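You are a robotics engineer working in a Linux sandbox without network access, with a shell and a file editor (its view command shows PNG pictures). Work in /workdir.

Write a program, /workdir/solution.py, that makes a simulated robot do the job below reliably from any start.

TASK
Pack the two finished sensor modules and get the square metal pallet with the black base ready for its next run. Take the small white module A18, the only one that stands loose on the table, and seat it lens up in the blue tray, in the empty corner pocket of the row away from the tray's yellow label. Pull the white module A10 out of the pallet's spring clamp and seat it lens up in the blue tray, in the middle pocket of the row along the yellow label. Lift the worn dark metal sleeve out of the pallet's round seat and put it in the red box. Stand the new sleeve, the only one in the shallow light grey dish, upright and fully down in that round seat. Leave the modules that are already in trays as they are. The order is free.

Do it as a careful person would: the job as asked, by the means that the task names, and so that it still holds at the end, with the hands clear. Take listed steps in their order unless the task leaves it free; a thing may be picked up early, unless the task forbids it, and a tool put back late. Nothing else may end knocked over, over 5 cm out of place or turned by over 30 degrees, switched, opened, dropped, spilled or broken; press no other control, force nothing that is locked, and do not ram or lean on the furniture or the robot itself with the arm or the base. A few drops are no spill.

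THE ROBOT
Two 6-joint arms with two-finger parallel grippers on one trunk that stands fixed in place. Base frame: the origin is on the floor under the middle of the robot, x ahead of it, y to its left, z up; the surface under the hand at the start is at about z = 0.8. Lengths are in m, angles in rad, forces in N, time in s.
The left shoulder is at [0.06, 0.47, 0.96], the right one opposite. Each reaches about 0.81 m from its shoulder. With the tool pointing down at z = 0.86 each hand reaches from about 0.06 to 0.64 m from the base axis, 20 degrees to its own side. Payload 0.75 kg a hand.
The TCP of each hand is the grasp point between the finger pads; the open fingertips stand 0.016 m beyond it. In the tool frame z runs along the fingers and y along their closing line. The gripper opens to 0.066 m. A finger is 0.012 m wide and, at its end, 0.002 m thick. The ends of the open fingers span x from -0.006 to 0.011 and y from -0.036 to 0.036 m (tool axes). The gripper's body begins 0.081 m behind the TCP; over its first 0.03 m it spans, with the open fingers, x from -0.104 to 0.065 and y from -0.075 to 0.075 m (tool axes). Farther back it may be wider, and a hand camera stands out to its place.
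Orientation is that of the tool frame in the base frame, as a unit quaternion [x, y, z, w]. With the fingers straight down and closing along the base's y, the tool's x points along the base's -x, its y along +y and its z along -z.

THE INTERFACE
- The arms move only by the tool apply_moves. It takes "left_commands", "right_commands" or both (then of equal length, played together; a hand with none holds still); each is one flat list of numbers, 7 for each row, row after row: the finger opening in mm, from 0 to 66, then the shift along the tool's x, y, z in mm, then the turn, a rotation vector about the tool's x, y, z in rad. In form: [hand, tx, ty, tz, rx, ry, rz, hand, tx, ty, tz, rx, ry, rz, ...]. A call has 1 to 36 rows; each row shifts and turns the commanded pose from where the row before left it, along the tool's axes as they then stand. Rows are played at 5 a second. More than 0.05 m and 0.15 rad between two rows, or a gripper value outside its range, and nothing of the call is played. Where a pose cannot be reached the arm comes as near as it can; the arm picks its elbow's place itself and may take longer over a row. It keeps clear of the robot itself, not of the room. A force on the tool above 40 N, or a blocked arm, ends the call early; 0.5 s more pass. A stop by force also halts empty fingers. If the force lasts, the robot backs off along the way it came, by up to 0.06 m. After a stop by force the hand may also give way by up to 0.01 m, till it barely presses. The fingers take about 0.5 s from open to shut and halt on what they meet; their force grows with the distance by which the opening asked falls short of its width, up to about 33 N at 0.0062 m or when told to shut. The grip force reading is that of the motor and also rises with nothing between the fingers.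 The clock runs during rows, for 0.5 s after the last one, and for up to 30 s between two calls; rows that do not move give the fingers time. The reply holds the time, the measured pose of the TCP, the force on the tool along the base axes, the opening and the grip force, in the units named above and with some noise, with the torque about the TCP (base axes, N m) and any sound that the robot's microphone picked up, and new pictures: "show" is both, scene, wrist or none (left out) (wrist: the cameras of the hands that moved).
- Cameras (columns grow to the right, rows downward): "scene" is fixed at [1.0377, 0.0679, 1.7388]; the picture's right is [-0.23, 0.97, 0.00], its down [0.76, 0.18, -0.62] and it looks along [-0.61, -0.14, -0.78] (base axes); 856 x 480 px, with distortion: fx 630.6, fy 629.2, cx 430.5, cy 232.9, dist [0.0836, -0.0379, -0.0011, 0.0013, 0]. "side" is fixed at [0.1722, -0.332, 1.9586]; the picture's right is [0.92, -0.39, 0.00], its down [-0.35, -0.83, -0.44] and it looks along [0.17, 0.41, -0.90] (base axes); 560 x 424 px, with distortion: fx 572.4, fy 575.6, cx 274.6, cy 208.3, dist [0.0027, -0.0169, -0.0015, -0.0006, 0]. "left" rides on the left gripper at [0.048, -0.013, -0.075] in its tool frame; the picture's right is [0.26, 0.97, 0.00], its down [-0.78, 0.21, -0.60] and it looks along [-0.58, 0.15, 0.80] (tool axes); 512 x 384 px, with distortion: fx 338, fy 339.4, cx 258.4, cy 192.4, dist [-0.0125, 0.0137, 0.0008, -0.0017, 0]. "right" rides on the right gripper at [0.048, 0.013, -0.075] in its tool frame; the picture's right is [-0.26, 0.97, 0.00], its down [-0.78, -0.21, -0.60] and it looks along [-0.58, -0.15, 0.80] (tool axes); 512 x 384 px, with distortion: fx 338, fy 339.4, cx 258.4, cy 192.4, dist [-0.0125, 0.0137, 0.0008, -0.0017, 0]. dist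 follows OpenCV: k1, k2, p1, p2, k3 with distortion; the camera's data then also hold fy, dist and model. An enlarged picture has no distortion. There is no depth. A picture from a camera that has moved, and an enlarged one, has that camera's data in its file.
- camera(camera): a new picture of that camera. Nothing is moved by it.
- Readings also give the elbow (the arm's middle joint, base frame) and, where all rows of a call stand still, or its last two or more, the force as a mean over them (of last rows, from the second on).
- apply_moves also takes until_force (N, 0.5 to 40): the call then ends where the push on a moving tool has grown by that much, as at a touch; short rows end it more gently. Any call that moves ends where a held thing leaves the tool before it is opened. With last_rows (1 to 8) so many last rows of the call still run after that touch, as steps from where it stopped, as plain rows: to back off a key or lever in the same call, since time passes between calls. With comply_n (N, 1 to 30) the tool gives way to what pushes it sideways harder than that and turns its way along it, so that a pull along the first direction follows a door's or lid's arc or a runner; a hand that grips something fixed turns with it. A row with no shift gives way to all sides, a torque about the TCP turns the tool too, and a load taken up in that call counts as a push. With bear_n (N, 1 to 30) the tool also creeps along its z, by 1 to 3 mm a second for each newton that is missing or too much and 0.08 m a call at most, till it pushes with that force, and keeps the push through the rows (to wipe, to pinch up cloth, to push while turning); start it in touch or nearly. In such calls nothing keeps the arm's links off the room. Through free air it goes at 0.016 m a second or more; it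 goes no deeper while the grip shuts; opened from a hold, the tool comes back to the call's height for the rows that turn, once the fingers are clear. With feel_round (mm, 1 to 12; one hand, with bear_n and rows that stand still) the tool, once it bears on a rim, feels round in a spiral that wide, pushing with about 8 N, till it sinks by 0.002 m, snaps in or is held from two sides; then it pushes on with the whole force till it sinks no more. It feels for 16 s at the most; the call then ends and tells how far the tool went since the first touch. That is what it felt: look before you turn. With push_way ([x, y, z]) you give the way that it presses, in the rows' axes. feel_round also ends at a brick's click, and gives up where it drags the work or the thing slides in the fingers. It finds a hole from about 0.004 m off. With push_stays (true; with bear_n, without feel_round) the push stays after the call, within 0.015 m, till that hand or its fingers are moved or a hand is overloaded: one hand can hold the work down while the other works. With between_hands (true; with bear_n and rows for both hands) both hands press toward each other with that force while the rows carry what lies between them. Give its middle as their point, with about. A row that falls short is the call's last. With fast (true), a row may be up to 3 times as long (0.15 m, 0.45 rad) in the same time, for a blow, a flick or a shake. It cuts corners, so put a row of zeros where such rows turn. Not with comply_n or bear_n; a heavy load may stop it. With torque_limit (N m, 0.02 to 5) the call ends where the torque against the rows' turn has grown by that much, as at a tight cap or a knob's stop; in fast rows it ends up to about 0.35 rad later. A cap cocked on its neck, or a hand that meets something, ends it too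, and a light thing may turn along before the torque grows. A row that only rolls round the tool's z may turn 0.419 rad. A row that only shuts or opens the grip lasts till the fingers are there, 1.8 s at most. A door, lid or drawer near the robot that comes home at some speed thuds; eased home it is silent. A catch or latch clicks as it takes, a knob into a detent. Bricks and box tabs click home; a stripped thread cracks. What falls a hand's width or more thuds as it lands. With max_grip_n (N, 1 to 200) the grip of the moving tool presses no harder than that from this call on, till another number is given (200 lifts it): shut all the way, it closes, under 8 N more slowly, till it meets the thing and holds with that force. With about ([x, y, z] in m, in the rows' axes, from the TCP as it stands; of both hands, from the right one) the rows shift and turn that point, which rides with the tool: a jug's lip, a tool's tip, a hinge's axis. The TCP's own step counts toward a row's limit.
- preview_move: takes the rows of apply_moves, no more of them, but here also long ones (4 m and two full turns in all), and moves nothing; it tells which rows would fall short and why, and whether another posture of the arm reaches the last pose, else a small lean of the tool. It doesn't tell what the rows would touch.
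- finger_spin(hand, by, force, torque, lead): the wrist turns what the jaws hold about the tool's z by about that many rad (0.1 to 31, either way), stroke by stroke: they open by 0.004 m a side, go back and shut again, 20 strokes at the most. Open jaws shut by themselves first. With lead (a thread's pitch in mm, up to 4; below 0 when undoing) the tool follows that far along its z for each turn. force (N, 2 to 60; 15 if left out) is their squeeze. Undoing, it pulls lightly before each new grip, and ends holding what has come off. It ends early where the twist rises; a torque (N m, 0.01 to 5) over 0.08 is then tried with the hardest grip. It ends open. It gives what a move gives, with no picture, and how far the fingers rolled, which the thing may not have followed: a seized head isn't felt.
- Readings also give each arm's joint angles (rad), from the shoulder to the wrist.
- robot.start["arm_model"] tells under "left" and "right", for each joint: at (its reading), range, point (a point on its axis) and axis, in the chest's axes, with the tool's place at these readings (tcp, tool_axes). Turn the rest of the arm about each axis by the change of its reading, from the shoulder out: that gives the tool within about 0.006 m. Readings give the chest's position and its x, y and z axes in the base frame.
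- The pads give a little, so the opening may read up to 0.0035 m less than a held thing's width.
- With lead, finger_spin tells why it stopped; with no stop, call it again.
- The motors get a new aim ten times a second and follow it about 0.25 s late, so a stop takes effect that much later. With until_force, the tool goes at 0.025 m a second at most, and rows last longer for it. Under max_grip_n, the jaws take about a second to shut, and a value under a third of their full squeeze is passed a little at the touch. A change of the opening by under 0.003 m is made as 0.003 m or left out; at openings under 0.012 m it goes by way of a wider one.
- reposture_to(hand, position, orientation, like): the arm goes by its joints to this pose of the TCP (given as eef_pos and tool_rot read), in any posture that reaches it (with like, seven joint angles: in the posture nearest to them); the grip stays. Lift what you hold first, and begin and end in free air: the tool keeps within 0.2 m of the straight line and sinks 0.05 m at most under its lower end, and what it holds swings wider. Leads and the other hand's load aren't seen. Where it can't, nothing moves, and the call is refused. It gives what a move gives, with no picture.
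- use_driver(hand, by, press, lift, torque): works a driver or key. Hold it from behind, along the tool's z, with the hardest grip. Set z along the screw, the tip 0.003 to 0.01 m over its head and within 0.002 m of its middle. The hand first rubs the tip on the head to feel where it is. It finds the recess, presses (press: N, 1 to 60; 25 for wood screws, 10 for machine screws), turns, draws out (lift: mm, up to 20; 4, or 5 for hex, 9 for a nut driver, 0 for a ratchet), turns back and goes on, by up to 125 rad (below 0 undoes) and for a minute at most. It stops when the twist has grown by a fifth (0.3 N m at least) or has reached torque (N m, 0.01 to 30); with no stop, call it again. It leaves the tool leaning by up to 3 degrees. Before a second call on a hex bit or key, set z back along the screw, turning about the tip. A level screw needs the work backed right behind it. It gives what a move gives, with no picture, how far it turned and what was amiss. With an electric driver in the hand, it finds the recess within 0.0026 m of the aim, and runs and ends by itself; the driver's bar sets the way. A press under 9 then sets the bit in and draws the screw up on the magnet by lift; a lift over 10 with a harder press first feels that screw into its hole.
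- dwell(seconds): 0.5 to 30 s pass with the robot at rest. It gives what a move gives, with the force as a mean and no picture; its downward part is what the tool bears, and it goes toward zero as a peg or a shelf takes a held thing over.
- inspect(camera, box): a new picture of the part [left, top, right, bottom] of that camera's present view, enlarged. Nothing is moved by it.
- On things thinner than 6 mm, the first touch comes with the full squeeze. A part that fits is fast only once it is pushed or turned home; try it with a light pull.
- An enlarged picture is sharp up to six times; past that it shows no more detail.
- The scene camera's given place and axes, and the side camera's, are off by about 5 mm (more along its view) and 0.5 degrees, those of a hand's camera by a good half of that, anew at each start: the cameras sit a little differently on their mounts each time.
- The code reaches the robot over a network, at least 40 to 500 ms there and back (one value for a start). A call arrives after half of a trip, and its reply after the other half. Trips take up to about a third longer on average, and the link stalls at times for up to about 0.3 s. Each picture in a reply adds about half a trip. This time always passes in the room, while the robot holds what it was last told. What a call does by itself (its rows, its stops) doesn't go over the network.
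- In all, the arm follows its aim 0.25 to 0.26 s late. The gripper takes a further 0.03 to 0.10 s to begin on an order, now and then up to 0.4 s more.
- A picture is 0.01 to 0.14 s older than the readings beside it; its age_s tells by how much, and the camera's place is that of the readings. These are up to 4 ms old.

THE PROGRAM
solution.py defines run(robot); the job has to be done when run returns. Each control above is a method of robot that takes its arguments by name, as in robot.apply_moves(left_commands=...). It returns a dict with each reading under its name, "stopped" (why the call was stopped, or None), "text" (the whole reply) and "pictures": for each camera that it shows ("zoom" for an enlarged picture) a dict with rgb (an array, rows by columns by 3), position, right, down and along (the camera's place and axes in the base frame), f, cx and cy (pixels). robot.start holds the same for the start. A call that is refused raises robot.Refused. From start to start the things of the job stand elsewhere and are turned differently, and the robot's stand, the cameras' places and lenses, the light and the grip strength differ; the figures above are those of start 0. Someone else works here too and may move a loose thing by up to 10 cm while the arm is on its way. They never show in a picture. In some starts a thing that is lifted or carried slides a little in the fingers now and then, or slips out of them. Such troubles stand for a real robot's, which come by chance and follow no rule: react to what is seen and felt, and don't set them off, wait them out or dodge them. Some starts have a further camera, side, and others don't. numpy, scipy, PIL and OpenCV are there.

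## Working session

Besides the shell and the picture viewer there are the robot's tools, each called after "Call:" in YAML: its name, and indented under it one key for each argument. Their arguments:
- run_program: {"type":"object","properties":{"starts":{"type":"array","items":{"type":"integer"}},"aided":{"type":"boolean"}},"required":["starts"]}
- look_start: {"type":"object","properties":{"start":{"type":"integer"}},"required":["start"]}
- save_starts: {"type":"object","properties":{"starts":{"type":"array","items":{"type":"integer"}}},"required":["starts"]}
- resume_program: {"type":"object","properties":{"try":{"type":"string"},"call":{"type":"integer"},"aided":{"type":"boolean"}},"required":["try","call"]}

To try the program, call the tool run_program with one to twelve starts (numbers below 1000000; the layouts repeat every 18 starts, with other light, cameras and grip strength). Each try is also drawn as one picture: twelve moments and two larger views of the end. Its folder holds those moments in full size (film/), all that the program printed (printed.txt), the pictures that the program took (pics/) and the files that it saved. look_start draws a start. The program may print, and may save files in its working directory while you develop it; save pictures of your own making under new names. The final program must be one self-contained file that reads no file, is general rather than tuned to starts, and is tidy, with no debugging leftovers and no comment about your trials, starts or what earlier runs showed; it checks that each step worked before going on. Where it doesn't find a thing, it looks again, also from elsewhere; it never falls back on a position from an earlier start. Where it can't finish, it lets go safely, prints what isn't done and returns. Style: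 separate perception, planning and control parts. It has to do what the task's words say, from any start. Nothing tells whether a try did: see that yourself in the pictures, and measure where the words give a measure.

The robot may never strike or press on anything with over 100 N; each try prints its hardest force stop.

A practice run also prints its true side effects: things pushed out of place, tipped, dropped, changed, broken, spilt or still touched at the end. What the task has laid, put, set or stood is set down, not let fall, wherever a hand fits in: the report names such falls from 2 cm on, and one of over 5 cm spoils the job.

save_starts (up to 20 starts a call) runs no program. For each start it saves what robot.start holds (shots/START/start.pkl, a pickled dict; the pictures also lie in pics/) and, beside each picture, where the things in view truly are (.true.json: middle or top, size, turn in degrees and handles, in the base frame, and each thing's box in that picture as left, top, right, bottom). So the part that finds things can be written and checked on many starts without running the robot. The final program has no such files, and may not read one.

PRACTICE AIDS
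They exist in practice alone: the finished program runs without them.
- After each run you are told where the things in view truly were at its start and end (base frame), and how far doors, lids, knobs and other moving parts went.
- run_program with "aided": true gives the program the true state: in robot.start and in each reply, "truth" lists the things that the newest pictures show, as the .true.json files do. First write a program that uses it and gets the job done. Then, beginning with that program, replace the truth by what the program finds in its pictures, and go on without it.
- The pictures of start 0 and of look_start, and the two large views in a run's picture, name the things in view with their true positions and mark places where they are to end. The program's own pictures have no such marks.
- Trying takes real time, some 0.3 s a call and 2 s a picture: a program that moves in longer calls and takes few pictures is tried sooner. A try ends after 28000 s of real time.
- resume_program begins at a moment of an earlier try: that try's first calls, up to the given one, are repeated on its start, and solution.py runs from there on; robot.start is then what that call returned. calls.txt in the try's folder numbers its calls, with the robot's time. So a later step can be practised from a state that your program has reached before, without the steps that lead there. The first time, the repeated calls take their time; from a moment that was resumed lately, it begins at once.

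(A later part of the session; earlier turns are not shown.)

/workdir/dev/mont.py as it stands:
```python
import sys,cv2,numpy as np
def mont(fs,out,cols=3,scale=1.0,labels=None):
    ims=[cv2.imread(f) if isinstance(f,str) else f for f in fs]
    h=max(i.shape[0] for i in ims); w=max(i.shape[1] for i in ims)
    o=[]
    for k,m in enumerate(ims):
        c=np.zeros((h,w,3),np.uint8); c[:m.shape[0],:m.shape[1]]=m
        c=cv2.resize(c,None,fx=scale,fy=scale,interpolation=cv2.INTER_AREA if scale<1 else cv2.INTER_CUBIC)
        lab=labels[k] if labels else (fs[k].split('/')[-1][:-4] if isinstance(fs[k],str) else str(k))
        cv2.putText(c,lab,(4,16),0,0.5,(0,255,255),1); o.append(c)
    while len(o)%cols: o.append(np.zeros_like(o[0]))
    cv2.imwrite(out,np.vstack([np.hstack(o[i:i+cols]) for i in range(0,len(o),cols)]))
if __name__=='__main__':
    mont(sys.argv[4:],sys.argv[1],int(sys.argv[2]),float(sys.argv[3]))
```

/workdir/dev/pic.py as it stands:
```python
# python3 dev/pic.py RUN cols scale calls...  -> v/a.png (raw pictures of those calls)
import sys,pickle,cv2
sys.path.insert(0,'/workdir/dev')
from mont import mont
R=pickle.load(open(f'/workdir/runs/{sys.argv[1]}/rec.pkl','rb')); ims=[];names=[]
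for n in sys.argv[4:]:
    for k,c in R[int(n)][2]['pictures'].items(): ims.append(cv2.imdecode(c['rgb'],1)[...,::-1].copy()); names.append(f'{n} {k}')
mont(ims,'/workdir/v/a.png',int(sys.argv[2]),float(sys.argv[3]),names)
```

Call:
run_program:
  starts: [161,125,179,197,176,162,163,164,165,166,167,168]
  aided: true

```text
start 161: the program ran to its end; ended at 603 s after 188 calls; force stops 0; side effects: none; picture: runs/029_start161/film.png
truly, at the start (base frame, m): sensor module middle [0.602, -0.24, 0.814], turned -74.0 degrees; blue module tray back right pocket top [0.482, -0.224, 0.805], turned -90.0 degrees; sensor module middle [0.415, 0.026, 0.872], turned -90.0 degrees; blue module tray front middle pocket top [0.428, -0.17, 0.805], turned -90.0 degrees; worn lens sleeve middle [0.466, 0.042, 0.858], turned -90.0 degrees; red reject box middle [0.528, 0.284, 0.817], turned -178.0 degrees; lens sleeve middle [0.64, 0.085, 0.815], turned -90.0 degrees; round pallet seat top [0.466, 0.042, 0.847], turned -90.0 degrees; nest jaw middle [0.425, -0.005, 0.852], slid to 0.0004 (shut 0.0, open 0.006); workpiece pallet middle [0.445, 0.03, 0.835], turned -90.0 degrees; blue module tray middle [0.455, -0.17, 0.807], turned -90.0 degrees; sensor module middle [0.482, -0.116, 0.819], turned -90.0 degrees; sleeve dish middle [0.64, 0.085, 0.808], turned -86.0 degrees; pressure knob middle [0.685, 0.27, 0.866], turned to 0.0 degrees (shut -90.0, open 45.0)
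truly, at the end (base frame, m): sensor module middle [0.482, -0.223, 0.819], turned -90.0 degrees; blue module tray back right pocket top [0.482, -0.224, 0.805], turned -90.0 degrees; sensor module middle [0.429, -0.17, 0.819], turned -91.0 degrees; blue module tray front middle pocket top [0.428, -0.17, 0.805], turned -90.0 degrees; worn lens sleeve middle [0.524, 0.282, 0.815], turned -71.0 degrees; red reject box middle [0.528, 0.284, 0.817], turned -178.0 degrees; lens sleeve middle [0.466, 0.041, 0.858], turned -126.0 degrees; round pallet seat top [0.465, 0.042, 0.847], turned -90.0 degrees; blue module tray middle [0.455, -0.17, 0.807], turned -90.0 degrees; sensor module middle [0.482, -0.116, 0.819], turned -90.0 degrees
truly, parts that move: nest jaw slides from 0 (shut) to 6 (open) mm: 0.4 at the start, -0 to 0.6 on the way, -0 at the end; pressure knob turns from -90 (shut) to 45 (open) degrees: 0 at the start, 0 to 0 on the way, 0 at the end; air valve lever turns from 0 (shut) to 90 (open) degrees: 0 at the start, 0 to 0 on the way, 0 at the end; alcohol dispenser dish slides from 0 (shut) to 5 (open) mm: -0 at the start, -0 to -0 on the way, -0 at the end; right spares door turns from 0 (shut) to 110 (open) degrees: 0 at the start, 0 to 0 on the way, 0 at the end
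the fingers did not close on A10
new is not where it was
new cannot be taken where it seems to be
new cannot be taken where it seems to be
new cannot be taken where it seems to be
new cannot be taken where it seems to be
new cannot be taken where it seems to be
new cannot be taken where it seems to be
new cannot be taken where it seems to be
new does not go down into its place

start 125: the program ran to its end; ended at 537 s after 198 calls; force stops 0; side effects: none; picture: runs/029_start125/film.png
truly, at the start (base frame, m): sensor module middle [0.602, -0.24, 0.814], turned -74.0 degrees; blue module tray back right pocket top [0.482, -0.224, 0.805], turned -90.0 degrees; sensor module middle [0.415, 0.026, 0.872], turned -90.0 degrees; blue module tray front middle pocket top [0.428, -0.17, 0.805], turned -90.0 degrees; worn lens sleeve middle [0.466, 0.042, 0.858], turned -90.0 degrees; red reject box middle [0.528, 0.284, 0.817], turned -178.0 degrees; lens sleeve middle [0.64, 0.085, 0.815], turned -90.0 degrees; round pallet seat top [0.466, 0.042, 0.847], turned -90.0 degrees; nest jaw middle [0.425, -0.005, 0.852], slid to 0.0004 (shut 0.0, open 0.006); workpiece pallet middle [0.445, 0.03, 0.835], turned -90.0 degrees; blue module tray middle [0.455, -0.17, 0.807], turned -90.0 degrees; sensor module middle [0.482, -0.116, 0.819], turned -90.0 degrees; sleeve dish middle [0.64, 0.085, 0.808], turned -86.0 degrees; pressure knob middle [0.685, 0.27, 0.866], turned to 0.0 degrees (shut -90.0, open 45.0)
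truly, at the end (base frame, m): sensor module middle [0.481, -0.225, 0.819], turned -90.0 degrees; blue module tray back right pocket top [0.481, -0.224, 0.805], turned -90.0 degrees; sensor module middle [0.427, -0.17, 0.819], turned -90.0 degrees; blue module tray front middle pocket top [0.427, -0.17, 0.805], turned -90.0 degrees; worn lens sleeve middle [0.523, 0.284, 0.815], turned -85.0 degrees; red reject box middle [0.528, 0.284, 0.817], turned -178.0 degrees; lens sleeve middle [0.466, 0.042, 0.858], turned -145.0 degrees; round pallet seat top [0.466, 0.042, 0.847], turned -90.0 degrees; blue module tray middle [0.454, -0.17, 0.807], turned -90.0 degrees; sensor module middle [0.481, -0.116, 0.819], turned -90.0 degrees
truly, parts that move: nest jaw slides from 0 (shut) to 6 (open) mm: 0.4 at the start, -0 to 0.5 on the way, -0 at the end; pressure knob turns from -90 (shut) to 45 (open) degrees: 0 at the start, 0 to 0 on the way, 0 at the end; air valve lever turns from 0 (shut) to 90 (open) degrees: 0 at the start, 0 to 0 on the way, 0 at the end; alcohol dispenser dish slides from 0 (shut) to 5 (open) mm: -0 at the start, -0 to -0 on the way, -0 at the end

start 179: the program ran to its end; ended at 404 s after 105 calls; force stops 0; side effects: none; picture: runs/029_start179/film.png
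truly, at the start (base frame, m): sensor module middle [0.602, -0.24, 0.814], turned -74.0 degrees; blue module tray back right pocket top [0.482, -0.224, 0.805], turned -90.0 degrees; sensor module middle [0.415, 0.026, 0.872], turned -90.0 degrees; blue module tray front middle pocket top [0.428, -0.17, 0.805], turned -90.0 degrees; worn lens sleeve middle [0.466, 0.042, 0.858], turned -90.0 degrees; red reject box middle [0.528, 0.284, 0.817], turned -178.0 degrees; lens sleeve middle [0.64, 0.085, 0.815], turned -90.0 degrees; round pallet seat top [0.466, 0.042, 0.847], turned -90.0 degrees; nest jaw middle [0.425, -0.005, 0.852], slid to 0.0004 (shut 0.0, open 0.006); workpiece pallet middle [0.445, 0.03, 0.835], turned -90.0 degrees; sensor module middle [0.482, -0.116, 0.819], turned -90.0 degrees; return button middle [0.644, -0.752, 0.855], slid to -0.0 (shut 0.0, open 0.003); feed button middle [0.644, -0.805, 0.855], slid to -0.0 (shut 0.0, open 0.003); test button middle [0.642, -0.655, 0.843], slid to -0.0 (shut 0.0, open 0.003); sleeve dish middle [0.64, 0.085, 0.808], turned -86.0 degrees; blue module tray middle [0.455, -0.17, 0.807], turned -90.0 degrees
truly, at the end (base frame, m): sensor module middle [0.482, -0.225, 0.819], turned -90.0 degrees; blue module tray back right pocket top [0.482, -0.224, 0.805], turned -90.0 degrees; sensor module middle [0.428, -0.17, 0.819], turned -90.0 degrees; blue module tray front middle pocket top [0.428, -0.17, 0.805], turned -90.0 degrees; worn lens sleeve middle [0.525, 0.282, 0.815], turned -87.0 degrees; red reject box middle [0.528, 0.284, 0.817], turned -178.0 degrees; lens sleeve middle [0.466, 0.042, 0.858], turned -172.0 degrees; round pallet seat top [0.466, 0.042, 0.847], turned -90.0 degrees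; blue module tray middle [0.455, -0.17, 0.807], turned -90.0 degrees
truly, parts that move: nest jaw slides from 0 (shut) to 6 (open) mm: 0.4 at the start, -0 to 0.5 on the way, -0 at the end; return button slides from 0 (shut) to 3 (open) mm: -0 at the start, -0 to -0 on the way, -0 at the end; feed button slides from 0 (shut) to 3 (open) mm: -0 at the start, -0 to -0 on the way, -0 at the end; test button slides from 0 (shut) to 3 (open) mm: -0 at the start, -0 to -0 on the way, -0 at the end; store button slides from 0 (shut) to 3 (open) mm: -0 at the start, -0 to -0 on the way, -0 at the end; emergency stop button slides from 0 (shut) to 7 (open) mm: 0 at the start, 0 to 0 on the way, 0 at the end; trim dial turns from -90 (shut) to 90 (open) degrees: 0 at the start, 0 to 0 on the way, 0 at the end; nest switch turns from 0 (shut) to 90 (open) degrees: 0 at the start, 0 to 0 on the way, 0 at the end
the fingers did not close on A10
new is not where it was

start 197: the program ran to its end; ended at 611 s after 195 calls; force stops 0; side effects: none; picture: runs/029_start197/film.png
truly, at the start (base frame, m): sensor module middle [0.602, -0.24, 0.814], turned -74.0 degrees; blue module tray back right pocket top [0.482, -0.224, 0.805], turned -90.0 degrees; sensor module middle [0.415, 0.026, 0.872], turned -90.0 degrees; blue module tray front middle pocket top [0.428, -0.17, 0.805], turned -90.0 degrees; worn lens sleeve middle [0.466, 0.042, 0.858], turned -90.0 degrees; red reject box middle [0.528, 0.284, 0.817], turned -178.0 degrees; lens sleeve middle [0.64, 0.085, 0.815], turned -90.0 degrees; round pallet seat top [0.466, 0.042, 0.847], turned -90.0 degrees; nest jaw middle [0.425, -0.005, 0.852], slid to 0.0004 (shut 0.0, open 0.006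); blue module tray middle [0.455, -0.17, 0.807], turned -90.0 degrees; workpiece pallet middle [0.445, 0.03, 0.835], turned -90.0 degrees; sensor module middle [0.482, -0.116, 0.819], turned -90.0 degrees
truly, at the end (base frame, m): sensor module middle [0.483, -0.226, 0.819], turned -91.0 degrees; blue module tray back right pocket top [0.483, -0.228, 0.805], turned -91.0 degrees; sensor module middle [0.43, -0.173, 0.819], turned 89.0 degrees; blue module tray front middle pocket top [0.43, -0.173, 0.805], turned -91.0 degrees; worn lens sleeve middle [0.524, 0.284, 0.815], turned -70.0 degrees; red reject box middle [0.528, 0.284, 0.817], turned -177.0 degrees; lens sleeve middle [0.466, 0.042, 0.858], turned -149.0 degrees; round pallet seat top [0.466, 0.042, 0.847], turned -90.0 degrees; blue module tray middle [0.457, -0.173, 0.807], turned -91.0 degrees; sensor module middle [0.484, -0.121, 0.819], turned -91.0 degrees
truly, parts that move: nest jaw slides from 0 (shut) to 6 (open) mm: 0.4 at the start, -0 to 0.6 on the way, -0 at the end; pressure knob turns from -90 (shut) to 45 (open) degrees: 0 at the start, 0 to 0 on the way, 0 at the end; air valve lever turns from 0 (shut) to 90 (open) degrees: 0 at the start, 0 to 0 on the way, 0 at the end; alcohol dispenser dish slides from 0 (shut) to 5 (open) mm: -0 at the start, -0 to -0 on the way, -0 at the end; right spares door turns from 0 (shut) to 110 (open) degrees: 0 at the start, 0 to 0 on the way, 0 at the end
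the fingers did not close on A10
A10 does not go down into its place

start 176: the program ran to its end; ended at 464 s after 126 calls; force stops 0; side effects: none; picture: runs/029_start176/film.png
truly, at the start (base frame, m): sensor module middle [0.564, 0.03, 0.814], turned 163.0 degrees; blue module tray back right pocket top [0.47, -0.174, 0.805], turned -90.0 degrees; sensor module middle [0.403, 0.076, 0.872], turned -90.0 degrees; blue module tray front middle pocket top [0.416, -0.12, 0.805], turned -90.0 degrees; worn lens sleeve middle [0.454, 0.092, 0.858], turned -90.0 degrees; red reject box middle [0.396, 0.267, 0.817], turned -92.0 degrees; lens sleeve middle [0.628, 0.135, 0.815], turned -90.0 degrees; round pallet seat top [0.454, 0.092, 0.847], turned -90.0 degrees; nest jaw middle [0.413, 0.045, 0.852], slid to 0.0004 (shut 0.0, open 0.006); blue module tray middle [0.443, -0.12, 0.807], turned -90.0 degrees; sensor module middle [0.47, -0.066, 0.819], turned -90.0 degrees; workpiece pallet middle [0.433, 0.08, 0.835], turned -90.0 degrees; pressure knob middle [0.585, 0.32, 0.866], turned to 0.0 degrees (shut -90.0, open 45.0); sensor module middle [0.63, -0.319, 0.819], turned -89.0 degrees; air valve lever middle [0.585, 0.421, 0.865], turned to 0.0 degrees (shut 0.0, open 90.0); sleeve dish middle [0.628, 0.135, 0.808], turned -86.0 degrees
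truly, at the end (base frame, m): sensor module middle [0.47, -0.176, 0.819], turned 90.0 degrees; blue module tray back right pocket top [0.47, -0.177, 0.805], turned -90.0 degrees; sensor module middle [0.416, -0.122, 0.819], turned -90.0 degrees; blue module tray front middle pocket top [0.415, -0.123, 0.805], turned -90.0 degrees; worn lens sleeve middle [0.393, 0.267, 0.815], turned -122.0 degrees; red reject box middle [0.396, 0.267, 0.817], turned -92.0 degrees; lens sleeve middle [0.454, 0.091, 0.858], turned 166.0 degrees; round pallet seat top [0.454, 0.092, 0.847], turned -90.0 degrees; air valve lever middle [0.585, 0.421, 0.865], turned to 0.0 degrees (shut 0.0, open 90.0); pressure knob middle [0.585, 0.32, 0.866], turned to 0.0 degrees (shut -90.0, open 45.0); trim dial middle [0.55, -0.518, 0.849], turned to 0.0 degrees (shut -90.0, open 90.0); alcohol dispenser dish middle [0.565, 0.55, 0.863], slid to -0.0 (shut 0.0, open 0.005); store button middle [0.542, -0.572, 0.843], slid to -0.0 (shut 0.0, open 0.003); blue module tray middle [0.442, -0.123, 0.807], turned -90.0 degrees; workpiece pallet middle [0.433, 0.08, 0.835], turned -90.0 degrees; nest jaw middle [0.413, 0.045, 0.852], slid to -0.0 (shut 0.0, open 0.006)
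truly, parts that move: nest jaw slides from 0 (shut) to 6 (open) mm: 0.4 at the start, -0 to 0.6 on the way, -0 at the end; pressure knob turns from -90 (shut) to 45 (open) degrees: 0 at the start, 0 to 0 on the way, 0 at the end; air valve lever turns from 0 (shut) to 90 (open) degrees: 0 at the start, 0 to 0 on the way, 0 at the end; alcohol dispenser dish slides from 0 (shut) to 5 (open) mm: -0 at the start, -0 to -0 on the way, -0 at the end; trim dial turns from -90 (shut) to 90 (open) degrees: 0 at the start, 0 to 0 on the way, 0 at the end; store button slides from 0 (shut) to 3 (open) mm: -0 at the start, -0 to -0 on the way, -0 at the end; test button slides from 0 (shut) to 3 (open) mm: -0 at the start, -0 to -0 on the way, -0 at the end
new does not go down into its place

start 162: the program ran to its end; ended at 366 s after 107 calls; force stops 0; side effects: none; picture: runs/029_start162/film.png
truly, at the start (base frame, m): sensor module middle [0.564, -0.031, 0.814], turned 37.0 degrees; blue module tray back right pocket top [0.448, -0.124, 0.805], turned -90.0 degrees; sensor module middle [0.381, 0.126, 0.872], turned -90.0 degrees; blue module tray front middle pocket top [0.394, -0.07, 0.805], turned -90.0 degrees; worn lens sleeve middle [0.432, 0.142, 0.858], turned -90.0 degrees; red reject box middle [0.408, 0.353, 0.817], turned -44.0 degrees; lens sleeve middle [0.606, 0.185, 0.815], turned -90.0 degrees; round pallet seat top [0.432, 0.142, 0.847], turned -90.0 degrees; nest jaw middle [0.391, 0.095, 0.852], slid to 0.0004 (shut 0.0, open 0.006); workpiece pallet middle [0.411, 0.13, 0.835], turned -90.0 degrees; blue module tray middle [0.421, -0.07, 0.807], turned -90.0 degrees; sensor module middle [0.448, -0.016, 0.819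], turned -90.0 degrees; pressure knob middle [0.585, 0.37, 0.866], turned to 0.0 degrees (shut -90.0, open 45.0); sleeve dish middle [0.606, 0.185, 0.808], turned -86.0 degrees; air valve lever middle [0.585, 0.471, 0.865], turned to 0.0 degrees (shut 0.0, open 90.0); hex key middle [0.711, 0.17, 0.802], turned -78.0 degrees
truly, at the end (base frame, m): sensor module middle [0.448, -0.124, 0.819], turned 89.0 degrees; blue module tray back right pocket top [0.447, -0.124, 0.805], turned -90.0 degrees; sensor module middle [0.394, -0.07, 0.819], turned -90.0 degrees; blue module tray front middle pocket top [0.394, -0.07, 0.805], turned -90.0 degrees; worn lens sleeve middle [0.406, 0.352, 0.815], turned -73.0 degrees; red reject box middle [0.408, 0.353, 0.817], turned -44.0 degrees; lens sleeve middle [0.432, 0.141, 0.858], turned -74.0 degrees; round pallet seat top [0.432, 0.142, 0.847], turned -90.0 degrees; workpiece pallet middle [0.411, 0.13, 0.835], turned -90.0 degrees; trim dial middle [0.55, -0.468, 0.849], turned to 0.0 degrees (shut -90.0, open 90.0); nest jaw middle [0.391, 0.095, 0.852], slid to -0.0 (shut 0.0, open 0.006); pressure knob middle [0.585, 0.37, 0.866], turned to 0.0 degrees (shut -90.0, open 45.0); store button middle [0.542, -0.522, 0.843], slid to -0.0 (shut 0.0, open 0.003); air valve lever middle [0.585, 0.471, 0.865], turned to 0.0 degrees (shut 0.0, open 90.0)
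truly, parts that move: nest jaw slides from 0 (shut) to 6 (open) mm: 0.4 at the start, -0 to 0.6 on the way, -0 at the end; pressure knob turns from -90 (shut) to 45 (open) degrees: 0 at the start, 0 to 0 on the way, 0 at the end; air valve lever turns from 0 (shut) to 90 (open) degrees: 0 at the start, 0 to 0 on the way, 0 at the end; trim dial turns from -90 (shut) to 90 (open) degrees: 0 at the start, 0 to 0 on the way, 0 at the end; store button slides from 0 (shut) to 3 (open) mm: -0 at the start, -0 to -0 on the way, -0 at the end; alcohol dispenser dish slides from 0 (shut) to 5 (open) mm: -0 at the start, -0 to -0 on the way, -0 at the end; test button slides from 0 (shut) to 3 (open) mm: -0 at the start, -0 to -0 on the way, -0 at the end

start 163: the program ran to its end; ended at 344 s after 87 calls; force stops 0; side effects: none; picture: runs/029_start163/film.png
truly, at the start (base frame, m): sensor module middle [0.602, 0.039, 0.814], turned -76.0 degrees; blue module tray back right pocket top [0.362, -0.124, 0.805], turned -90.0 degrees; sensor module middle [0.295, 0.126, 0.872], turned -90.0 degrees; blue module tray front middle pocket top [0.308, -0.07, 0.805], turned -90.0 degrees; worn lens sleeve middle [0.346, 0.142, 0.858], turned -90.0 degrees; red reject box middle [0.323, 0.372, 0.817], turned -167.0 degrees; lens sleeve middle [0.52, 0.185, 0.815], turned -90.0 degrees; round pallet seat top [0.346, 0.142, 0.847], turned -90.0 degrees; sensor module middle [0.362, -0.016, 0.819], turned -90.0 degrees; blue module tray middle [0.335, -0.07, 0.807], turned -90.0 degrees; nest jaw middle [0.305, 0.095, 0.852], slid to 0.0004 (shut 0.0, open 0.006); workpiece pallet middle [0.325, 0.13, 0.835], turned -90.0 degrees; sleeve dish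 middle [0.52, 0.185, 0.808], turned -86.0 degrees; pressure knob middle [0.585, 0.37, 0.866], turned to 0.0 degrees (shut -90.0, open 45.0); sensor module middle [0.522, -0.269, 0.819], turned -89.0 degrees; sensor module middle [0.576, -0.267, 0.819], turned -89.0 degrees
truly, at the end (base frame, m): sensor module middle [0.361, -0.123, 0.819], turned -90.0 degrees; blue module tray back right pocket top [0.36, -0.122, 0.805], turned -90.0 degrees; sensor module middle [0.307, -0.068, 0.819], turned 90.0 degrees; blue module tray front middle pocket top [0.307, -0.068, 0.805], turned -90.0 degrees; worn lens sleeve middle [0.322, 0.371, 0.815], turned -46.0 degrees; red reject box middle [0.323, 0.372, 0.817], turned -167.0 degrees; lens sleeve middle [0.345, 0.142, 0.858], turned -77.0 degrees; round pallet seat top [0.346, 0.142, 0.847], turned -90.0 degrees; workpiece pallet middle [0.325, 0.13, 0.835], turned -90.0 degrees; nest jaw middle [0.305, 0.095, 0.852], slid to -0.0 (shut 0.0, open 0.006); sensor module middle [0.524, -0.377, 0.819], turned -89.0 degrees; sensor module middle [0.523, -0.323, 0.819], turned -89.0 degrees; trim dial middle [0.55, -0.468, 0.849], turned to 0.0 degrees (shut -90.0, open 90.0); pressure knob middle [0.585, 0.37, 0.866], turned to 0.0 degrees (shut -90.0, open 45.0); sensor module middle [0.522, -0.269, 0.819], turned -89.0 degrees; air valve lever middle [0.585, 0.471, 0.865], turned to 0.0 degrees (shut 0.0, open 90.0)
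truly, parts that move: nest jaw slides from 0 (shut) to 6 (open) mm: 0.4 at the start, -0 to 0.6 on the way, -0 at the end; pressure knob turns from -90 (shut) to 45 (open) degrees: 0 at the start, 0 to 0 on the way, 0 at the end; air valve lever turns from 0 (shut) to 90 (open) degrees: 0 at the start, 0 to 0 on the way, 0 at the end; trim dial turns from -90 (shut) to 90 (open) degrees: 0 at the start, 0 to 0 on the way, 0 at the end; alcohol dispenser dish slides from 0 (shut) to 5 (open) mm: -0 at the start, -0 to -0 on the way, -0 at the end

start 164: the program ran to its end; ended at 467 s after 142 calls; force stops 0; side effects: none; picture: runs/029_start164/film.png
truly, at the start (base frame, m): sensor module middle [0.517, -0.031, 0.814], turned 176.0 degrees; blue module tray back right pocket top [0.369, -0.124, 0.805], turned -90.0 degrees; sensor module middle [0.302, 0.126, 0.872], turned -90.0 degrees; blue module tray front middle pocket top [0.315, -0.07, 0.805], turned -90.0 degrees; worn lens sleeve middle [0.353, 0.142, 0.858], turned -90.0 degrees; red reject box middle [0.418, 0.42, 0.817], turned 123.0 degrees; lens sleeve middle [0.527, 0.185, 0.815], turned -90.0 degrees; round pallet seat top [0.353, 0.142, 0.847], turned -90.0 degrees; sensor module middle [0.369, -0.016, 0.819], turned -90.0 degrees; blue module tray middle [0.342, -0.07, 0.807], turned -90.0 degrees; nest jaw middle [0.312, 0.095, 0.852], slid to 0.0004 (shut 0.0, open 0.006); workpiece pallet middle [0.332, 0.13, 0.835], turned -90.0 degrees; sensor module middle [0.529, -0.269, 0.819], turned -89.0 degrees; sleeve dish middle [0.527, 0.185, 0.808], turned -86.0 degrees; sensor module middle [0.583, -0.267, 0.819], turned -89.0 degrees; sensor module middle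 [0.53, -0.323, 0.819], turned -89.0 degrees
truly, at the end (base frame, m): sensor module middle [0.369, -0.124, 0.819], turned -90.0 degrees; blue module tray back right pocket top [0.369, -0.124, 0.805], turned -90.0 degrees; sensor module middle [0.316, -0.07, 0.819], turned 90.0 degrees; blue module tray front middle pocket top [0.315, -0.07, 0.805], turned -90.0 degrees; worn lens sleeve middle [0.416, 0.419, 0.815], turned -79.0 degrees; red reject box middle [0.418, 0.42, 0.817], turned 123.0 degrees; lens sleeve middle [0.353, 0.142, 0.858], turned -64.0 degrees; round pallet seat top [0.353, 0.142, 0.847], turned -90.0 degrees; workpiece pallet middle [0.332, 0.13, 0.835], turned -90.0 degrees; nest jaw middle [0.312, 0.095, 0.852], slid to -0.0 (shut 0.0, open 0.006); sensor module middle [0.531, -0.377, 0.819], turned -89.0 degrees; pressure knob middle [0.585, 0.37, 0.866], turned to 0.0 degrees (shut -90.0, open 45.0); sensor module middle [0.53, -0.323, 0.819], turned -89.0 degrees; air valve lever middle [0.585, 0.471, 0.865], turned to 0.0 degrees (shut 0.0, open 90.0); sensor module middle [0.529, -0.269, 0.819], turned -89.0 degrees; store button middle [0.542, -0.522, 0.843], slid to -0.0 (shut 0.0, open 0.003)
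truly, parts that move: nest jaw slides from 0 (shut) to 6 (open) mm: 0.4 at the start, -0 to 0.6 on the way, -0 at the end; trim dial turns from -90 (shut) to 90 (open) degrees: 0 at the start, 0 to 0 on the way, 0 at the end; pressure knob turns from -90 (shut) to 45 (open) degrees: 0 at the start, 0 to 0 on the way, 0 at the end; air valve lever turns from 0 (shut) to 90 (open) degrees: 0 at the start, 0 to 0 on the way, 0 at the end; store button slides from 0 (shut) to 3 (open) mm: -0 at the start, -0 to -0 on the way, -0 at the end; alcohol dispenser dish slides from 0 (shut) to 5 (open) mm: -0 at the start, -0 to -0 on the way, -0 at the end
the left hand does not settle

start 165: the program ran to its end; ended at 308 s after 87 calls; force stops 0; side effects: none; picture: runs/029_start165/film.png
truly, at the start (base frame, m): sensor module middle [0.484, -0.002, 0.814], turned 19.0 degrees; blue module tray back right pocket top [0.327, -0.124, 0.805], turned -90.0 degrees; sensor module middle [0.26, 0.126, 0.872], turned -90.0 degrees; blue module tray front middle pocket top [0.273, -0.07, 0.805], turned -90.0 degrees; worn lens sleeve middle [0.311, 0.142, 0.858], turned -90.0 degrees; red reject box middle [0.317, 0.416, 0.817], turned 7.0 degrees; lens sleeve middle [0.485, 0.185, 0.815], turned -90.0 degrees; round pallet seat top [0.311, 0.142, 0.847], turned -90.0 degrees; sensor module middle [0.327, -0.016, 0.819], turned -90.0 degrees; nest jaw middle [0.27, 0.095, 0.852], slid to 0.0004 (shut 0.0, open 0.006); blue module tray middle [0.3, -0.07, 0.807], turned -90.0 degrees; workpiece pallet middle [0.29, 0.13, 0.835], turned -90.0 degrees; pressure knob middle [0.535, 0.37, 0.866], turned to 0.0 degrees (shut -90.0, open 45.0);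 air valve lever middle [0.535, 0.471, 0.865], turned to 0.0 degrees (shut 0.0, open 90.0); sleeve dish middle [0.485, 0.185, 0.808], turned -86.0 degrees; sensor module middle [0.487, -0.269, 0.819], turned -88.0 degrees
truly, at the end (base frame, m): sensor module middle [0.327, -0.124, 0.819], turned -90.0 degrees; blue module tray back right pocket top [0.327, -0.124, 0.805], turned -90.0 degrees; sensor module middle [0.272, -0.07, 0.819], turned -90.0 degrees; blue module tray front middle pocket top [0.273, -0.07, 0.805], turned -90.0 degrees; worn lens sleeve middle [0.314, 0.416, 0.815], turned -52.0 degrees; red reject box middle [0.317, 0.416, 0.817], turned 7.0 degrees; lens sleeve middle [0.311, 0.142, 0.858], turned -72.0 degrees; round pallet seat top [0.311, 0.142, 0.847], turned -90.0 degrees; pressure knob middle [0.535, 0.37, 0.866], turned to 0.0 degrees (shut -90.0, open 45.0); trim dial middle [0.5, -0.468, 0.849], turned to 0.0 degrees (shut -90.0, open 90.0); workpiece pallet middle [0.29, 0.13, 0.835], turned -90.0 degrees; sensor module middle [0.489, -0.377, 0.819], turned -88.0 degrees; air valve lever middle [0.535, 0.471, 0.865], turned to 0.0 degrees (shut 0.0, open 90.0); sensor module middle [0.488, -0.323, 0.819], turned -88.0 degrees; nest jaw middle [0.27, 0.095, 0.852], slid to -0.0 (shut 0.0, open 0.006); store button middle [0.492, -0.522, 0.843], slid to -0.0 (shut 0.0, open 0.003)
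truly, parts that move: nest jaw slides from 0 (shut) to 6 (open) mm: 0.4 at the start, -0 to 0.6 on the way, -0 at the end; pressure knob turns from -90 (shut) to 45 (open) degrees: 0 at the start, 0 to 0 on the way, 0 at the end; air valve lever turns from 0 (shut) to 90 (open) degrees: 0 at the start, 0 to 0 on the way, 0 at the end; trim dial turns from -90 (shut) to 90 (open) degrees: 0 at the start, 0 to 0 on the way, 0 at the end; store button slides from 0 (shut) to 3 (open) mm: -0 at the start, -0 to -0 on the way, -0 at the end; alcohol dispenser dish slides from 0 (shut) to 5 (open) mm: -0 at the start, -0 to -0 on the way, -0 at the end

start 166: the program ran to its end; ended at 341 s after 101 calls; force stops 0; side effects: none; picture: runs/029_start166/film.png
truly, at the start (base frame, m): sensor module middle [0.45, 0.037, 0.814], turned -74.0 degrees; blue module tray back right pocket top [0.363, -0.124, 0.805], turned -90.0 degrees; sensor module middle [0.296, 0.126, 0.872], turned -90.0 degrees; blue module tray front middle pocket top [0.309, -0.07, 0.805], turned -90.0 degrees; worn lens sleeve middle [0.347, 0.142, 0.858], turned -90.0 degrees; red reject box middle [0.334, 0.365, 0.817], turned -112.0 degrees; lens sleeve middle [0.521, 0.185, 0.815], turned -90.0 degrees; round pallet seat top [0.347, 0.142, 0.847], turned -90.0 degrees; sensor module middle [0.363, -0.016, 0.819], turned -90.0 degrees; blue module tray middle [0.336, -0.07, 0.807], turned -90.0 degrees; nest jaw middle [0.306, 0.095, 0.852], slid to 0.0004 (shut 0.0, open 0.006); workpiece pallet middle [0.326, 0.13, 0.835], turned -90.0 degrees; sensor module middle [0.523, -0.269, 0.819], turned -88.0 degrees; sleeve dish middle [0.521, 0.185, 0.808], turned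 -86.0 degrees; sensor module middle [0.577, -0.267, 0.819], turned -88.0 degrees; sensor module middle [0.524, -0.323, 0.819], turned -88.0 degrees
truly, at the end (base frame, m): sensor module middle [0.363, -0.124, 0.819], turned -90.0 degrees; blue module tray back right pocket top [0.363, -0.125, 0.805], turned -90.0 degrees; sensor module middle [0.309, -0.07, 0.819], turned -90.0 degrees; blue module tray front middle pocket top [0.309, -0.071, 0.805], turned -90.0 degrees; worn lens sleeve middle [0.329, 0.365, 0.815], turned 9.0 degrees; red reject box middle [0.334, 0.365, 0.817], turned -112.0 degrees; lens sleeve middle [0.346, 0.142, 0.858], turned -105.0 degrees; round pallet seat top [0.347, 0.142, 0.847], turned -90.0 degrees; workpiece pallet middle [0.326, 0.13, 0.835], turned -90.0 degrees; nest jaw middle [0.306, 0.095, 0.852], slid to -0.0 (shut 0.0, open 0.006); sensor module middle [0.525, -0.377, 0.819], turned -88.0 degrees; trim dial middle [0.55, -0.468, 0.849], turned to 0.0 degrees (shut -90.0, open 90.0); sensor module middle [0.524, -0.323, 0.819], turned -88.0 degrees; pressure knob middle [0.585, 0.37, 0.866], turned to 0.0 degrees (shut -90.0, open 45.0); sensor module middle [0.523, -0.269, 0.819], turned -88.0 degrees; air valve lever middle [0.585, 0.471, 0.865], turned to 0.0 degrees (shut 0.0, open 90.0)
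truly, parts that move: nest jaw slides from 0 (shut) to 6 (open) mm: 0.4 at the start, -0 to 0.6 on the way, -0 at the end; trim dial turns from -90 (shut) to 90 (open) degrees: 0 at the start, 0 to 0 on the way, 0 at the end; pressure knob turns from -90 (shut) to 45 (open) degrees: 0 at the start, 0 to 0 on the way, 0 at the end; air valve lever turns from 0 (shut) to 90 (open) degrees: 0 at the start, 0 to 0 on the way, 0 at the end; alcohol dispenser dish slides from 0 (shut) to 5 (open) mm: -0 at the start, -0 to -0 on the way, -0 at the end

start 167: the program ran to its end; ended at 471 s after 136 calls; force stops 0; side effects: none; picture: runs/029_start167/film.png
truly, at the start (base frame, m): sensor module middle [0.575, 0.077, 0.814], turned 3.0 degrees; blue module tray back right pocket top [0.425, -0.124, 0.805], turned -90.0 degrees; sensor module middle [0.358, 0.126, 0.872], turned -90.0 degrees; blue module tray front middle pocket top [0.371, -0.07, 0.805], turned -90.0 degrees; worn lens sleeve middle [0.409, 0.142, 0.858], turned -90.0 degrees; red reject box middle [0.312, 0.339, 0.817], turned -100.0 degrees; lens sleeve middle [0.583, 0.185, 0.815], turned -90.0 degrees; round pallet seat top [0.409, 0.142, 0.847], turned -90.0 degrees; nest jaw middle [0.368, 0.095, 0.852], slid to 0.0004 (shut 0.0, open 0.006); sensor module middle [0.425, -0.016, 0.819], turned -90.0 degrees; blue module tray middle [0.398, -0.07, 0.807], turned -90.0 degrees; workpiece pallet middle [0.388, 0.13, 0.835], turned -90.0 degrees; pressure knob middle [0.535, 0.37, 0.866], turned to 0.0 degrees (shut -90.0, open 45.0); air valve lever middle [0.535, 0.471, 0.865], turned to 0.0 degrees (shut 0.0, open 90.0); sleeve dish middle [0.583, 0.185, 0.808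], turned -86.0 degrees; sensor module middle [0.585, -0.269, 0.819], turned -88.0 degrees
truly, at the end (base frame, m): sensor module middle [0.424, -0.125, 0.819], turned 90.0 degrees; blue module tray back right pocket top [0.425, -0.125, 0.805], turned -90.0 degrees; sensor module middle [0.371, -0.072, 0.819], turned -90.0 degrees; blue module tray front middle pocket top [0.371, -0.071, 0.805], turned -90.0 degrees; worn lens sleeve middle [0.308, 0.338, 0.815], turned -129.0 degrees; red reject box middle [0.312, 0.339, 0.817], turned -100.0 degrees; lens sleeve middle [0.408, 0.142, 0.858], turned -75.0 degrees; round pallet seat top [0.409, 0.142, 0.847], turned -90.0 degrees; pressure knob middle [0.535, 0.37, 0.866], turned to 0.0 degrees (shut -90.0, open 45.0); trim dial middle [0.5, -0.468, 0.849], turned to 0.0 degrees (shut -90.0, open 90.0); air valve lever middle [0.535, 0.471, 0.865], turned to 0.0 degrees (shut 0.0, open 90.0); store button middle [0.492, -0.522, 0.843], slid to -0.0 (shut 0.0, open 0.003); workpiece pallet middle [0.388, 0.13, 0.835], turned -90.0 degrees; nest jaw middle [0.368, 0.095, 0.852], slid to -0.0 (shut 0.0, open 0.006); test button middle [0.492, -0.555, 0.843], slid to -0.0 (shut 0.0, open 0.003); alcohol dispenser dish middle [0.515, 0.6, 0.863], slid to -0.0 (shut 0.0, open 0.005)
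truly, parts that move: nest jaw slides from 0 (shut) to 6 (open) mm: 0.4 at the start, -0 to 0.6 on the way, -0 at the end; pressure knob turns from -90 (shut) to 45 (open) degrees: 0 at the start, 0 to 0 on the way, 0 at the end; air valve lever turns from 0 (shut) to 90 (open) degrees: 0 at the start, 0 to 0 on the way, 0 at the end; test button slides from 0 (shut) to 3 (open) mm: -0 at the start, -0 to -0 on the way, -0 at the end; alcohol dispenser dish slides from 0 (shut) to 5 (open) mm: -0 at the start, -0 to -0 on the way, -0 at the end; return button slides from 0 (shut) to 3 (open) mm: -0 at the start, -0 to -0 on the way, -0 at the end; trim dial turns from -90 (shut) to 90 (open) degrees: 0 at the start, 0 to 0 on the way, 0 at the end; store button slides from 0 (shut) to 3 (open) mm: -0 at the start, -0 to -0 on the way, -0 at the end
the right hand does not settle

start 168: the program ran to its end; ended at 350 s after 108 calls; force stops 0; side effects: none; picture: runs/029_start168/film.png
truly, at the start (base frame, m): sensor module middle [0.493, -0.086, 0.814], turned 79.0 degrees; blue module tray back right pocket top [0.348, -0.074, 0.805], turned -90.0 degrees; sensor module middle [0.281, 0.176, 0.872], turned -90.0 degrees; blue module tray front middle pocket top [0.294, -0.02, 0.805], turned -90.0 degrees; worn lens sleeve middle [0.332, 0.192, 0.858], turned -90.0 degrees; red reject box middle [0.363, 0.466, 0.817], turned 84.0 degrees; lens sleeve middle [0.506, 0.235, 0.815], turned -90.0 degrees; round pallet seat top [0.332, 0.192, 0.847], turned -90.0 degrees; return button middle [0.544, -0.602, 0.855], slid to -0.0 (shut 0.0, open 0.003); feed button middle [0.544, -0.655, 0.855], slid to -0.0 (shut 0.0, open 0.003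); emergency stop button middle [0.56, -0.722, 0.881], slid to 0.0 (shut 0.0, open 0.007); test button middle [0.542, -0.505, 0.843], slid to -0.0 (shut 0.0, open 0.003); nest switch middle [0.595, -0.6, 0.861], turned to 0.0 degrees (shut 0.0, open 90.0); store button middle [0.542, -0.472, 0.843], slid to -0.0 (shut 0.0, open 0.003); trim dial middle [0.55, -0.418, 0.849], turned to 0.0 degrees (shut -90.0, open 90.0); nest jaw middle [0.291, 0.145, 0.852], slid to 0.0004 (shut 0.0, open 0.006)
truly, at the end (base frame, m): sensor module middle [0.348, -0.074, 0.819], turned 89.0 degrees; blue module tray back right pocket top [0.348, -0.074, 0.805], turned -90.0 degrees; sensor module middle [0.294, -0.021, 0.819], turned -90.0 degrees; blue module tray front middle pocket top [0.294, -0.02, 0.805], turned -90.0 degrees; worn lens sleeve middle [0.36, 0.465, 0.815], turned 25.0 degrees; red reject box middle [0.363, 0.466, 0.817], turned 84.0 degrees; lens sleeve middle [0.332, 0.191, 0.858], turned -75.0 degrees; round pallet seat top [0.332, 0.192, 0.847], turned -90.0 degrees; workpiece pallet middle [0.311, 0.18, 0.835], turned -90.0 degrees; nest jaw middle [0.291, 0.145, 0.852], slid to -0.0 (shut 0.0, open 0.006); sensor module middle [0.51, -0.327, 0.819], turned -88.0 degrees; trim dial middle [0.55, -0.418, 0.849], turned to 0.0 degrees (shut -90.0, open 90.0); sensor module middle [0.509, -0.273, 0.819], turned -88.0 degrees; store button middle [0.542, -0.472, 0.843], slid to -0.0 (shut 0.0, open 0.003); pressure knob middle [0.585, 0.42, 0.866], turned to 0.0 degrees (shut -90.0, open 45.0); test button middle [0.542, -0.505, 0.843], slid to -0.0 (shut 0.0, open 0.003)
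truly, parts that move: return button slides from 0 (shut) to 3 (open) mm: -0 at the start, -0 to -0 on the way, -0 at the end; feed button slides from 0 (shut) to 3 (open) mm: -0 at the start, -0 to -0 on the way, -0 at the end; emergency stop button slides from 0 (shut) to 7 (open) mm: 0 at the start, 0 to 0 on the way, 0 at the end; test button slides from 0 (shut) to 3 (open) mm: -0 at the start, -0 to -0 on the way, -0 at the end; nest switch turns from 0 (shut) to 90 (open) degrees: 0 at the start, 0 to 0 on the way, 0 at the end; store button slides from 0 (shut) to 3 (open) mm: -0 at the start, -0 to -0 on the way, -0 at the end; trim dial turns from -90 (shut) to 90 (open) degrees: 0 at the start, 0 to 0 on the way, 0 at the end; nest jaw slides from 0 (shut) to 6 (open) mm: 0.4 at the start, -0 to 0.6 on the way, -0 at the end
new is not where it was
```

```bash
cd /workdir && cat dev/lg.sh; grep -l "did not close" runs/02*/log.txt; for s in 161 179 197; do echo == $s; awk '/PLAN A10/{f=1} f{print} /did not close/{exit}' runs/029_start$s/log.txt | grep -E "PLAN|obs|STEER|PRINT|TRUTH|move" | tail -16 | sed -E 's/ +/ /g; s/\[ /[/g; s/ \]/]/g; s/-0\.( |\])/0\1/g; s/\.( |\])/\1/g' | cut -c1-130; done
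```

```text
#!/bin/sh
# dev/lg.sh RUN from to [pattern]
awk -v a=$2 -v b=$3 '/^\[/{n=substr($1,2)+0; if(n>=a&&n<=b)print}' /workdir/runs/$1/log.txt | grep -E "${4:-.}" | sed -E 's/ +/ /g; s/\[ /[/g; s/ \]/]/g; s/-0\.( |\])/0\1/g; s/\.( |\])/\1/g' | cut -c1-230
runs/020_start69/log.txt
runs/020_start72/log.txt
runs/023_start92/log.txt
runs/029_start161/log.txt
runs/029_start179/log.txt
runs/029_start197/log.txt
== 161
[47] move r t=197 rows 7 open 47.1 F [11 20.5 1.8]
[47] obs ri pallet sc 0.57 n 386 sh 0.53 sd 1.0 chi 2 inn [0.4 -0.4 0.4 0 -0.2 -0.1] 
[47] obs ri A10 sc 0.56 n 151 sh 1.00 sd 0.6 chi 1 inn [0 0 -0.2 -0.1 0.1 0.1] 
[48] move r t=201 rows 12 open 47.1 F [7.7 14.2 4.5]
[48] obs ri pallet sc 0.56 n 397 sh 0.55 sd 0.9 chi 1 inn [0.1 0.1 0 0 -0.1 0] 
[48] obs ri A10 sc 0.57 n 151 sh 1.00 sd 0.6 chi 1 inn [-0.2 -0.1 -0.2 -0.1 0.1 0] 
[48] STEER 3 miss [0.5 0.1 -0.8]
[49] move r t=204 rows 8 open 47.1 F [6.9 12.8 1.4]
[49] obs ri pallet sc 0.54 n 366 sh 0.50 sd 1.1 chi 3 inn [-0.3 -0.2 -0.1 0.1 0.3 -0.1] 
[49] obs ri A10 sc 0.56 n 166 sh 1.00 sd 0.6 chi 0 inn [0 0 -0.1 0 -0.1 -0.2] 
[50] move r t=208 rows 11 open 47.1 F [8.7 14.7 3.6]
[50] obs ri pallet sc 0.53 n 377 sh 0.51 sd 0.9 chi 8 inn [-0.6 0.3 0.1 0.1 0.5 0] 
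[50] obs ri A10 sc 0.55 n 163 sh 1.00 sd 0.6 chi 0 inn [-0.1 0 -0.2 0.1 -0.1 0] 
[50] STEER 2 miss [0.4 -0.8 -0.9]
[51] move r t=210 rows 2 open 43.8 F [6.3 9.4 1.7]
[51] PRINT the fingers did not close on A10
== 179
[36] STEER 1 miss [-1 0.5 0.4]
[37] move r t=157 rows 8 open 47.1 F [-13.1 -22.5 -2.9]
[37] obs ri pallet sc 0.53 n 348 sh 0.47 sd 1.1 chi 1 inn [0.4 0.1 0.3 0.1 -0.2 0] 
[37] obs ri A10 sc 0.56 n 154 sh 1.00 sd 0.6 chi 0 inn [-0.2 0 -0.1 0 0.1 0.1] 
[38] move r t=160 rows 7 open 47.1 F [-9 -18.1 -4.3]
[38] obs ri pallet sc 0.56 n 338 sh 0.46 sd 0.9 chi 1 inn [0.4 0 0.3 0.1 -0.1 0] 
[38] obs ri A10 sc 0.59 n 154 sh 1.00 sd 0.6 chi 0 inn [-0.1 0 0 -0.1 0 0] 
[39] move r t=164 rows 12 open 47.1 F [-11.4 -20.2 -3.8]
[39] obs ri pallet sc 0.58 n 333 sh 0.45 sd 0.9 chi 0 inn [0 -0.2 0 0 -0.1 0] 
[39] obs ri A10 sc 0.59 n 154 sh 1.00 sd 0.6 chi 0 inn [0 -0.1 -0.1 -0.1 0 0] 
[40] move r t=168 rows 11 open 47.1 F [6.6 13 2.6]
[40] obs ri pallet sc 0.56 n 344 sh 0.47 sd 0.9 chi 0 inn [0.1 -0.2 -0.3 0 -0.1 0] 
[40] obs ri A10 sc 0.55 n 153 sh 1.00 sd 0.6 chi 0 inn [0 0 0 -0.1 0.1 0] 
[40] STEER 4 miss [-0.2 1.1 -1.3]
[41] move r t=170 rows 2 open 43.8 F [3.3 5.3 0.8]
[41] PRINT the fingers did not close on A10
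== 197
[65] move r t=212 rows 10 open 47.0 F [-11.2 -21.5 -1.8]
[65] obs ri pallet sc 0.57 n 372 sh 0.52 sd 1.3 chi 2 inn [0.8 -0.2 0.7 0 -0.3 0] 
[65] obs ri A10 sc 0.51 n 152 sh 1.00 sd 0.6 chi 1 inn [0 0.1 -0.5 -0.1 0 0.1] 
[66] move r t=215 rows 7 open 47.0 F [0 -0.1 -0.2]
[66] obs ri pallet sc 0.58 n 380 sh 0.53 sd 0.9 chi 1 inn [0.1 0 0.1 0 -0.2 0] 
[66] obs ri A10 sc 0.51 n 151 sh 1.00 sd 0.6 chi 1 inn [-0.1 0 -0.3 -0.1 0 0] 
[66] STEER 2 miss [0.4 0.3 0.4]
[67] move r t=218 rows 8 open 47.0 F [-8.9 -19.9 -2.4]
[67] obs ri pallet sc 0.54 n 331 sh 0.46 sd 1.1 chi 4 inn [0.8 -0.1 0.6 0.1 -0.4 0] 
[67] obs ri A10 sc 0.61 n 170 sh 1.00 sd 0.6 chi 1 inn [-0.1 0.1 -0.2 -0.1 0 0.1] 
[68] move r t=222 rows 11 open 47.0 F [4 9 3.7]
[68] obs ri pallet sc 0.53 n 345 sh 0.48 sd 0.9 chi 2 inn [0.3 -0.2 0.1 0 -0.3 0] 
[68] obs ri A10 sc 0.57 n 154 sh 1.00 sd 0.6 chi 1 inn [0 0 -0.3 -0.1 0 0.1] 
[68] STEER 2 miss [1 0 -0.2]
[69] move r t=224 rows 2 open 43.8 F [-10.1 -22.4 0]
[69] PRINT the fingers did not close on A10
```

```bash
cd /workdir && grep -H "PLAN A10" runs/029_start{161,179,197,125}/log.txt runs/028_start{161,125,143}/log.txt runs/027_start{107,125}/log.txt | sed -E 's/ +/ /g' | cut -c6-130; python3 dev/pic.py 029_start179 2 1.3 40 41
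```

```text
029_start161/log.txt:[40] PLAN A10 right w 34 tilt 20 r 0.0 to tray [ 430.1 -174.8 804.2] yaw 90
029_start161/log.txt:[53] PLAN A10 right w 34 tilt -25 r 0.0 to tray [ 430.1 -174.6 804.2] yaw -90
029_start161/log.txt:[62] PLAN A10 right w 33 tilt -24 r 0.0 to tray [ 430.3 -175. 804.4] yaw -90
029_start179/log.txt:[28] PLAN A10 right w 34 tilt 20 r 0.0 to tray [ 420.8 -176.7 804.6] yaw 90
029_start179/log.txt:[43] PLAN A10 right w 34 tilt -25 r 0.0 to tray [ 421.1 -175.8 804.5] yaw -90
029_start179/log.txt:[51] PLAN A10 right w 33 tilt -25 r 0.0 to tray [ 421.2 -176. 804.6] yaw -90
029_start197/log.txt:[59] PLAN A10 right w 34 tilt 25 r 0.0 to tray [ 428.9 -166. 804.6] yaw -90
029_start197/log.txt:[71] PLAN A10 right w 34 tilt -25 r 0.0 to tray [ 429. -165.8 804.6] yaw -90
029_start197/log.txt:[79] PLAN A10 right w 33 tilt -24 r 0.0 to tray [ 428.6 -166. 804.6] yaw -90
029_start197/log.txt:[101] PLAN A10 right w 33 tilt -24 r 0.0 to tray [ 428.5 -165.6 804.5] yaw 90
029_start125/log.txt:[58] PLAN A10 right w 34 tilt 25 r 0.0 to tray [ 424.8 -169.3 804.9] yaw -90
029_start125/log.txt:[76] PLAN A10 right w 33 tilt 25 r 0.0 to tray [ 425. -169.3 804.9] yaw -90
028_start161/log.txt:[32] PLAN A10 right w 34 tilt 25 r 0.0 to tray [ 429.7 -174.9 804.6] yaw -90
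028_start161/log.txt:[41] PLAN A10 right w 33 tilt 25 r 0.0 to tray [ 429.7 -174.7 804.6] yaw -90
028_start125/log.txt:[61] PLAN A10 right w 34 tilt 25 r 0.0 to tray [ 424.8 -169.2 804.9] yaw -90
028_start125/log.txt:[71] PLAN A10 right w 33 tilt 26 r 0.0 to tray [ 424.9 -169.2 804.9] yaw -90
028_start125/log.txt:[80] PLAN A10 right w 22 tilt 0 r 0.0 to tray [ 425.1 -169.3 804.9] yaw -90
028_start125/log.txt:[87] PLAN A10 right w 21 tilt 1 r 0.0 to tray [ 425.7 -169.6 805. ] yaw -90
028_start143/log.txt:[44] PLAN A10 right w 34 tilt 25 r 0.0 to tray [ 429.8 -169.1 804.6] yaw -90
028_start143/log.txt:[61] PLAN A10 right w 34 tilt -25 r 0.0 to tray [ 429.7 -169.3 804.5] yaw -90
028_start143/log.txt:[72] PLAN A10 right w 33 tilt -25 r 0.0 to tray [ 430.4 -168.9 804.6] yaw -90
027_start107/log.txt:[40] PLAN A10 right w 34 tilt 20 r 0.0 to tray [ 424.8 -176.6 804.7] yaw 90
027_start107/log.txt:[54] PLAN A10 right w 33 tilt 20 r 0.0 to tray [ 425. -176.2 804.7] yaw -90
027_start125/log.txt:[56] PLAN A10 right w 34 tilt 25 r 0.0 to tray [ 424.6 -169.4 804.9] yaw -90
027_start125/log.txt:[70] PLAN A10 right w 33 tilt 25 r 0.0 to tray [ 425. -169.4 804.9] yaw -90
```

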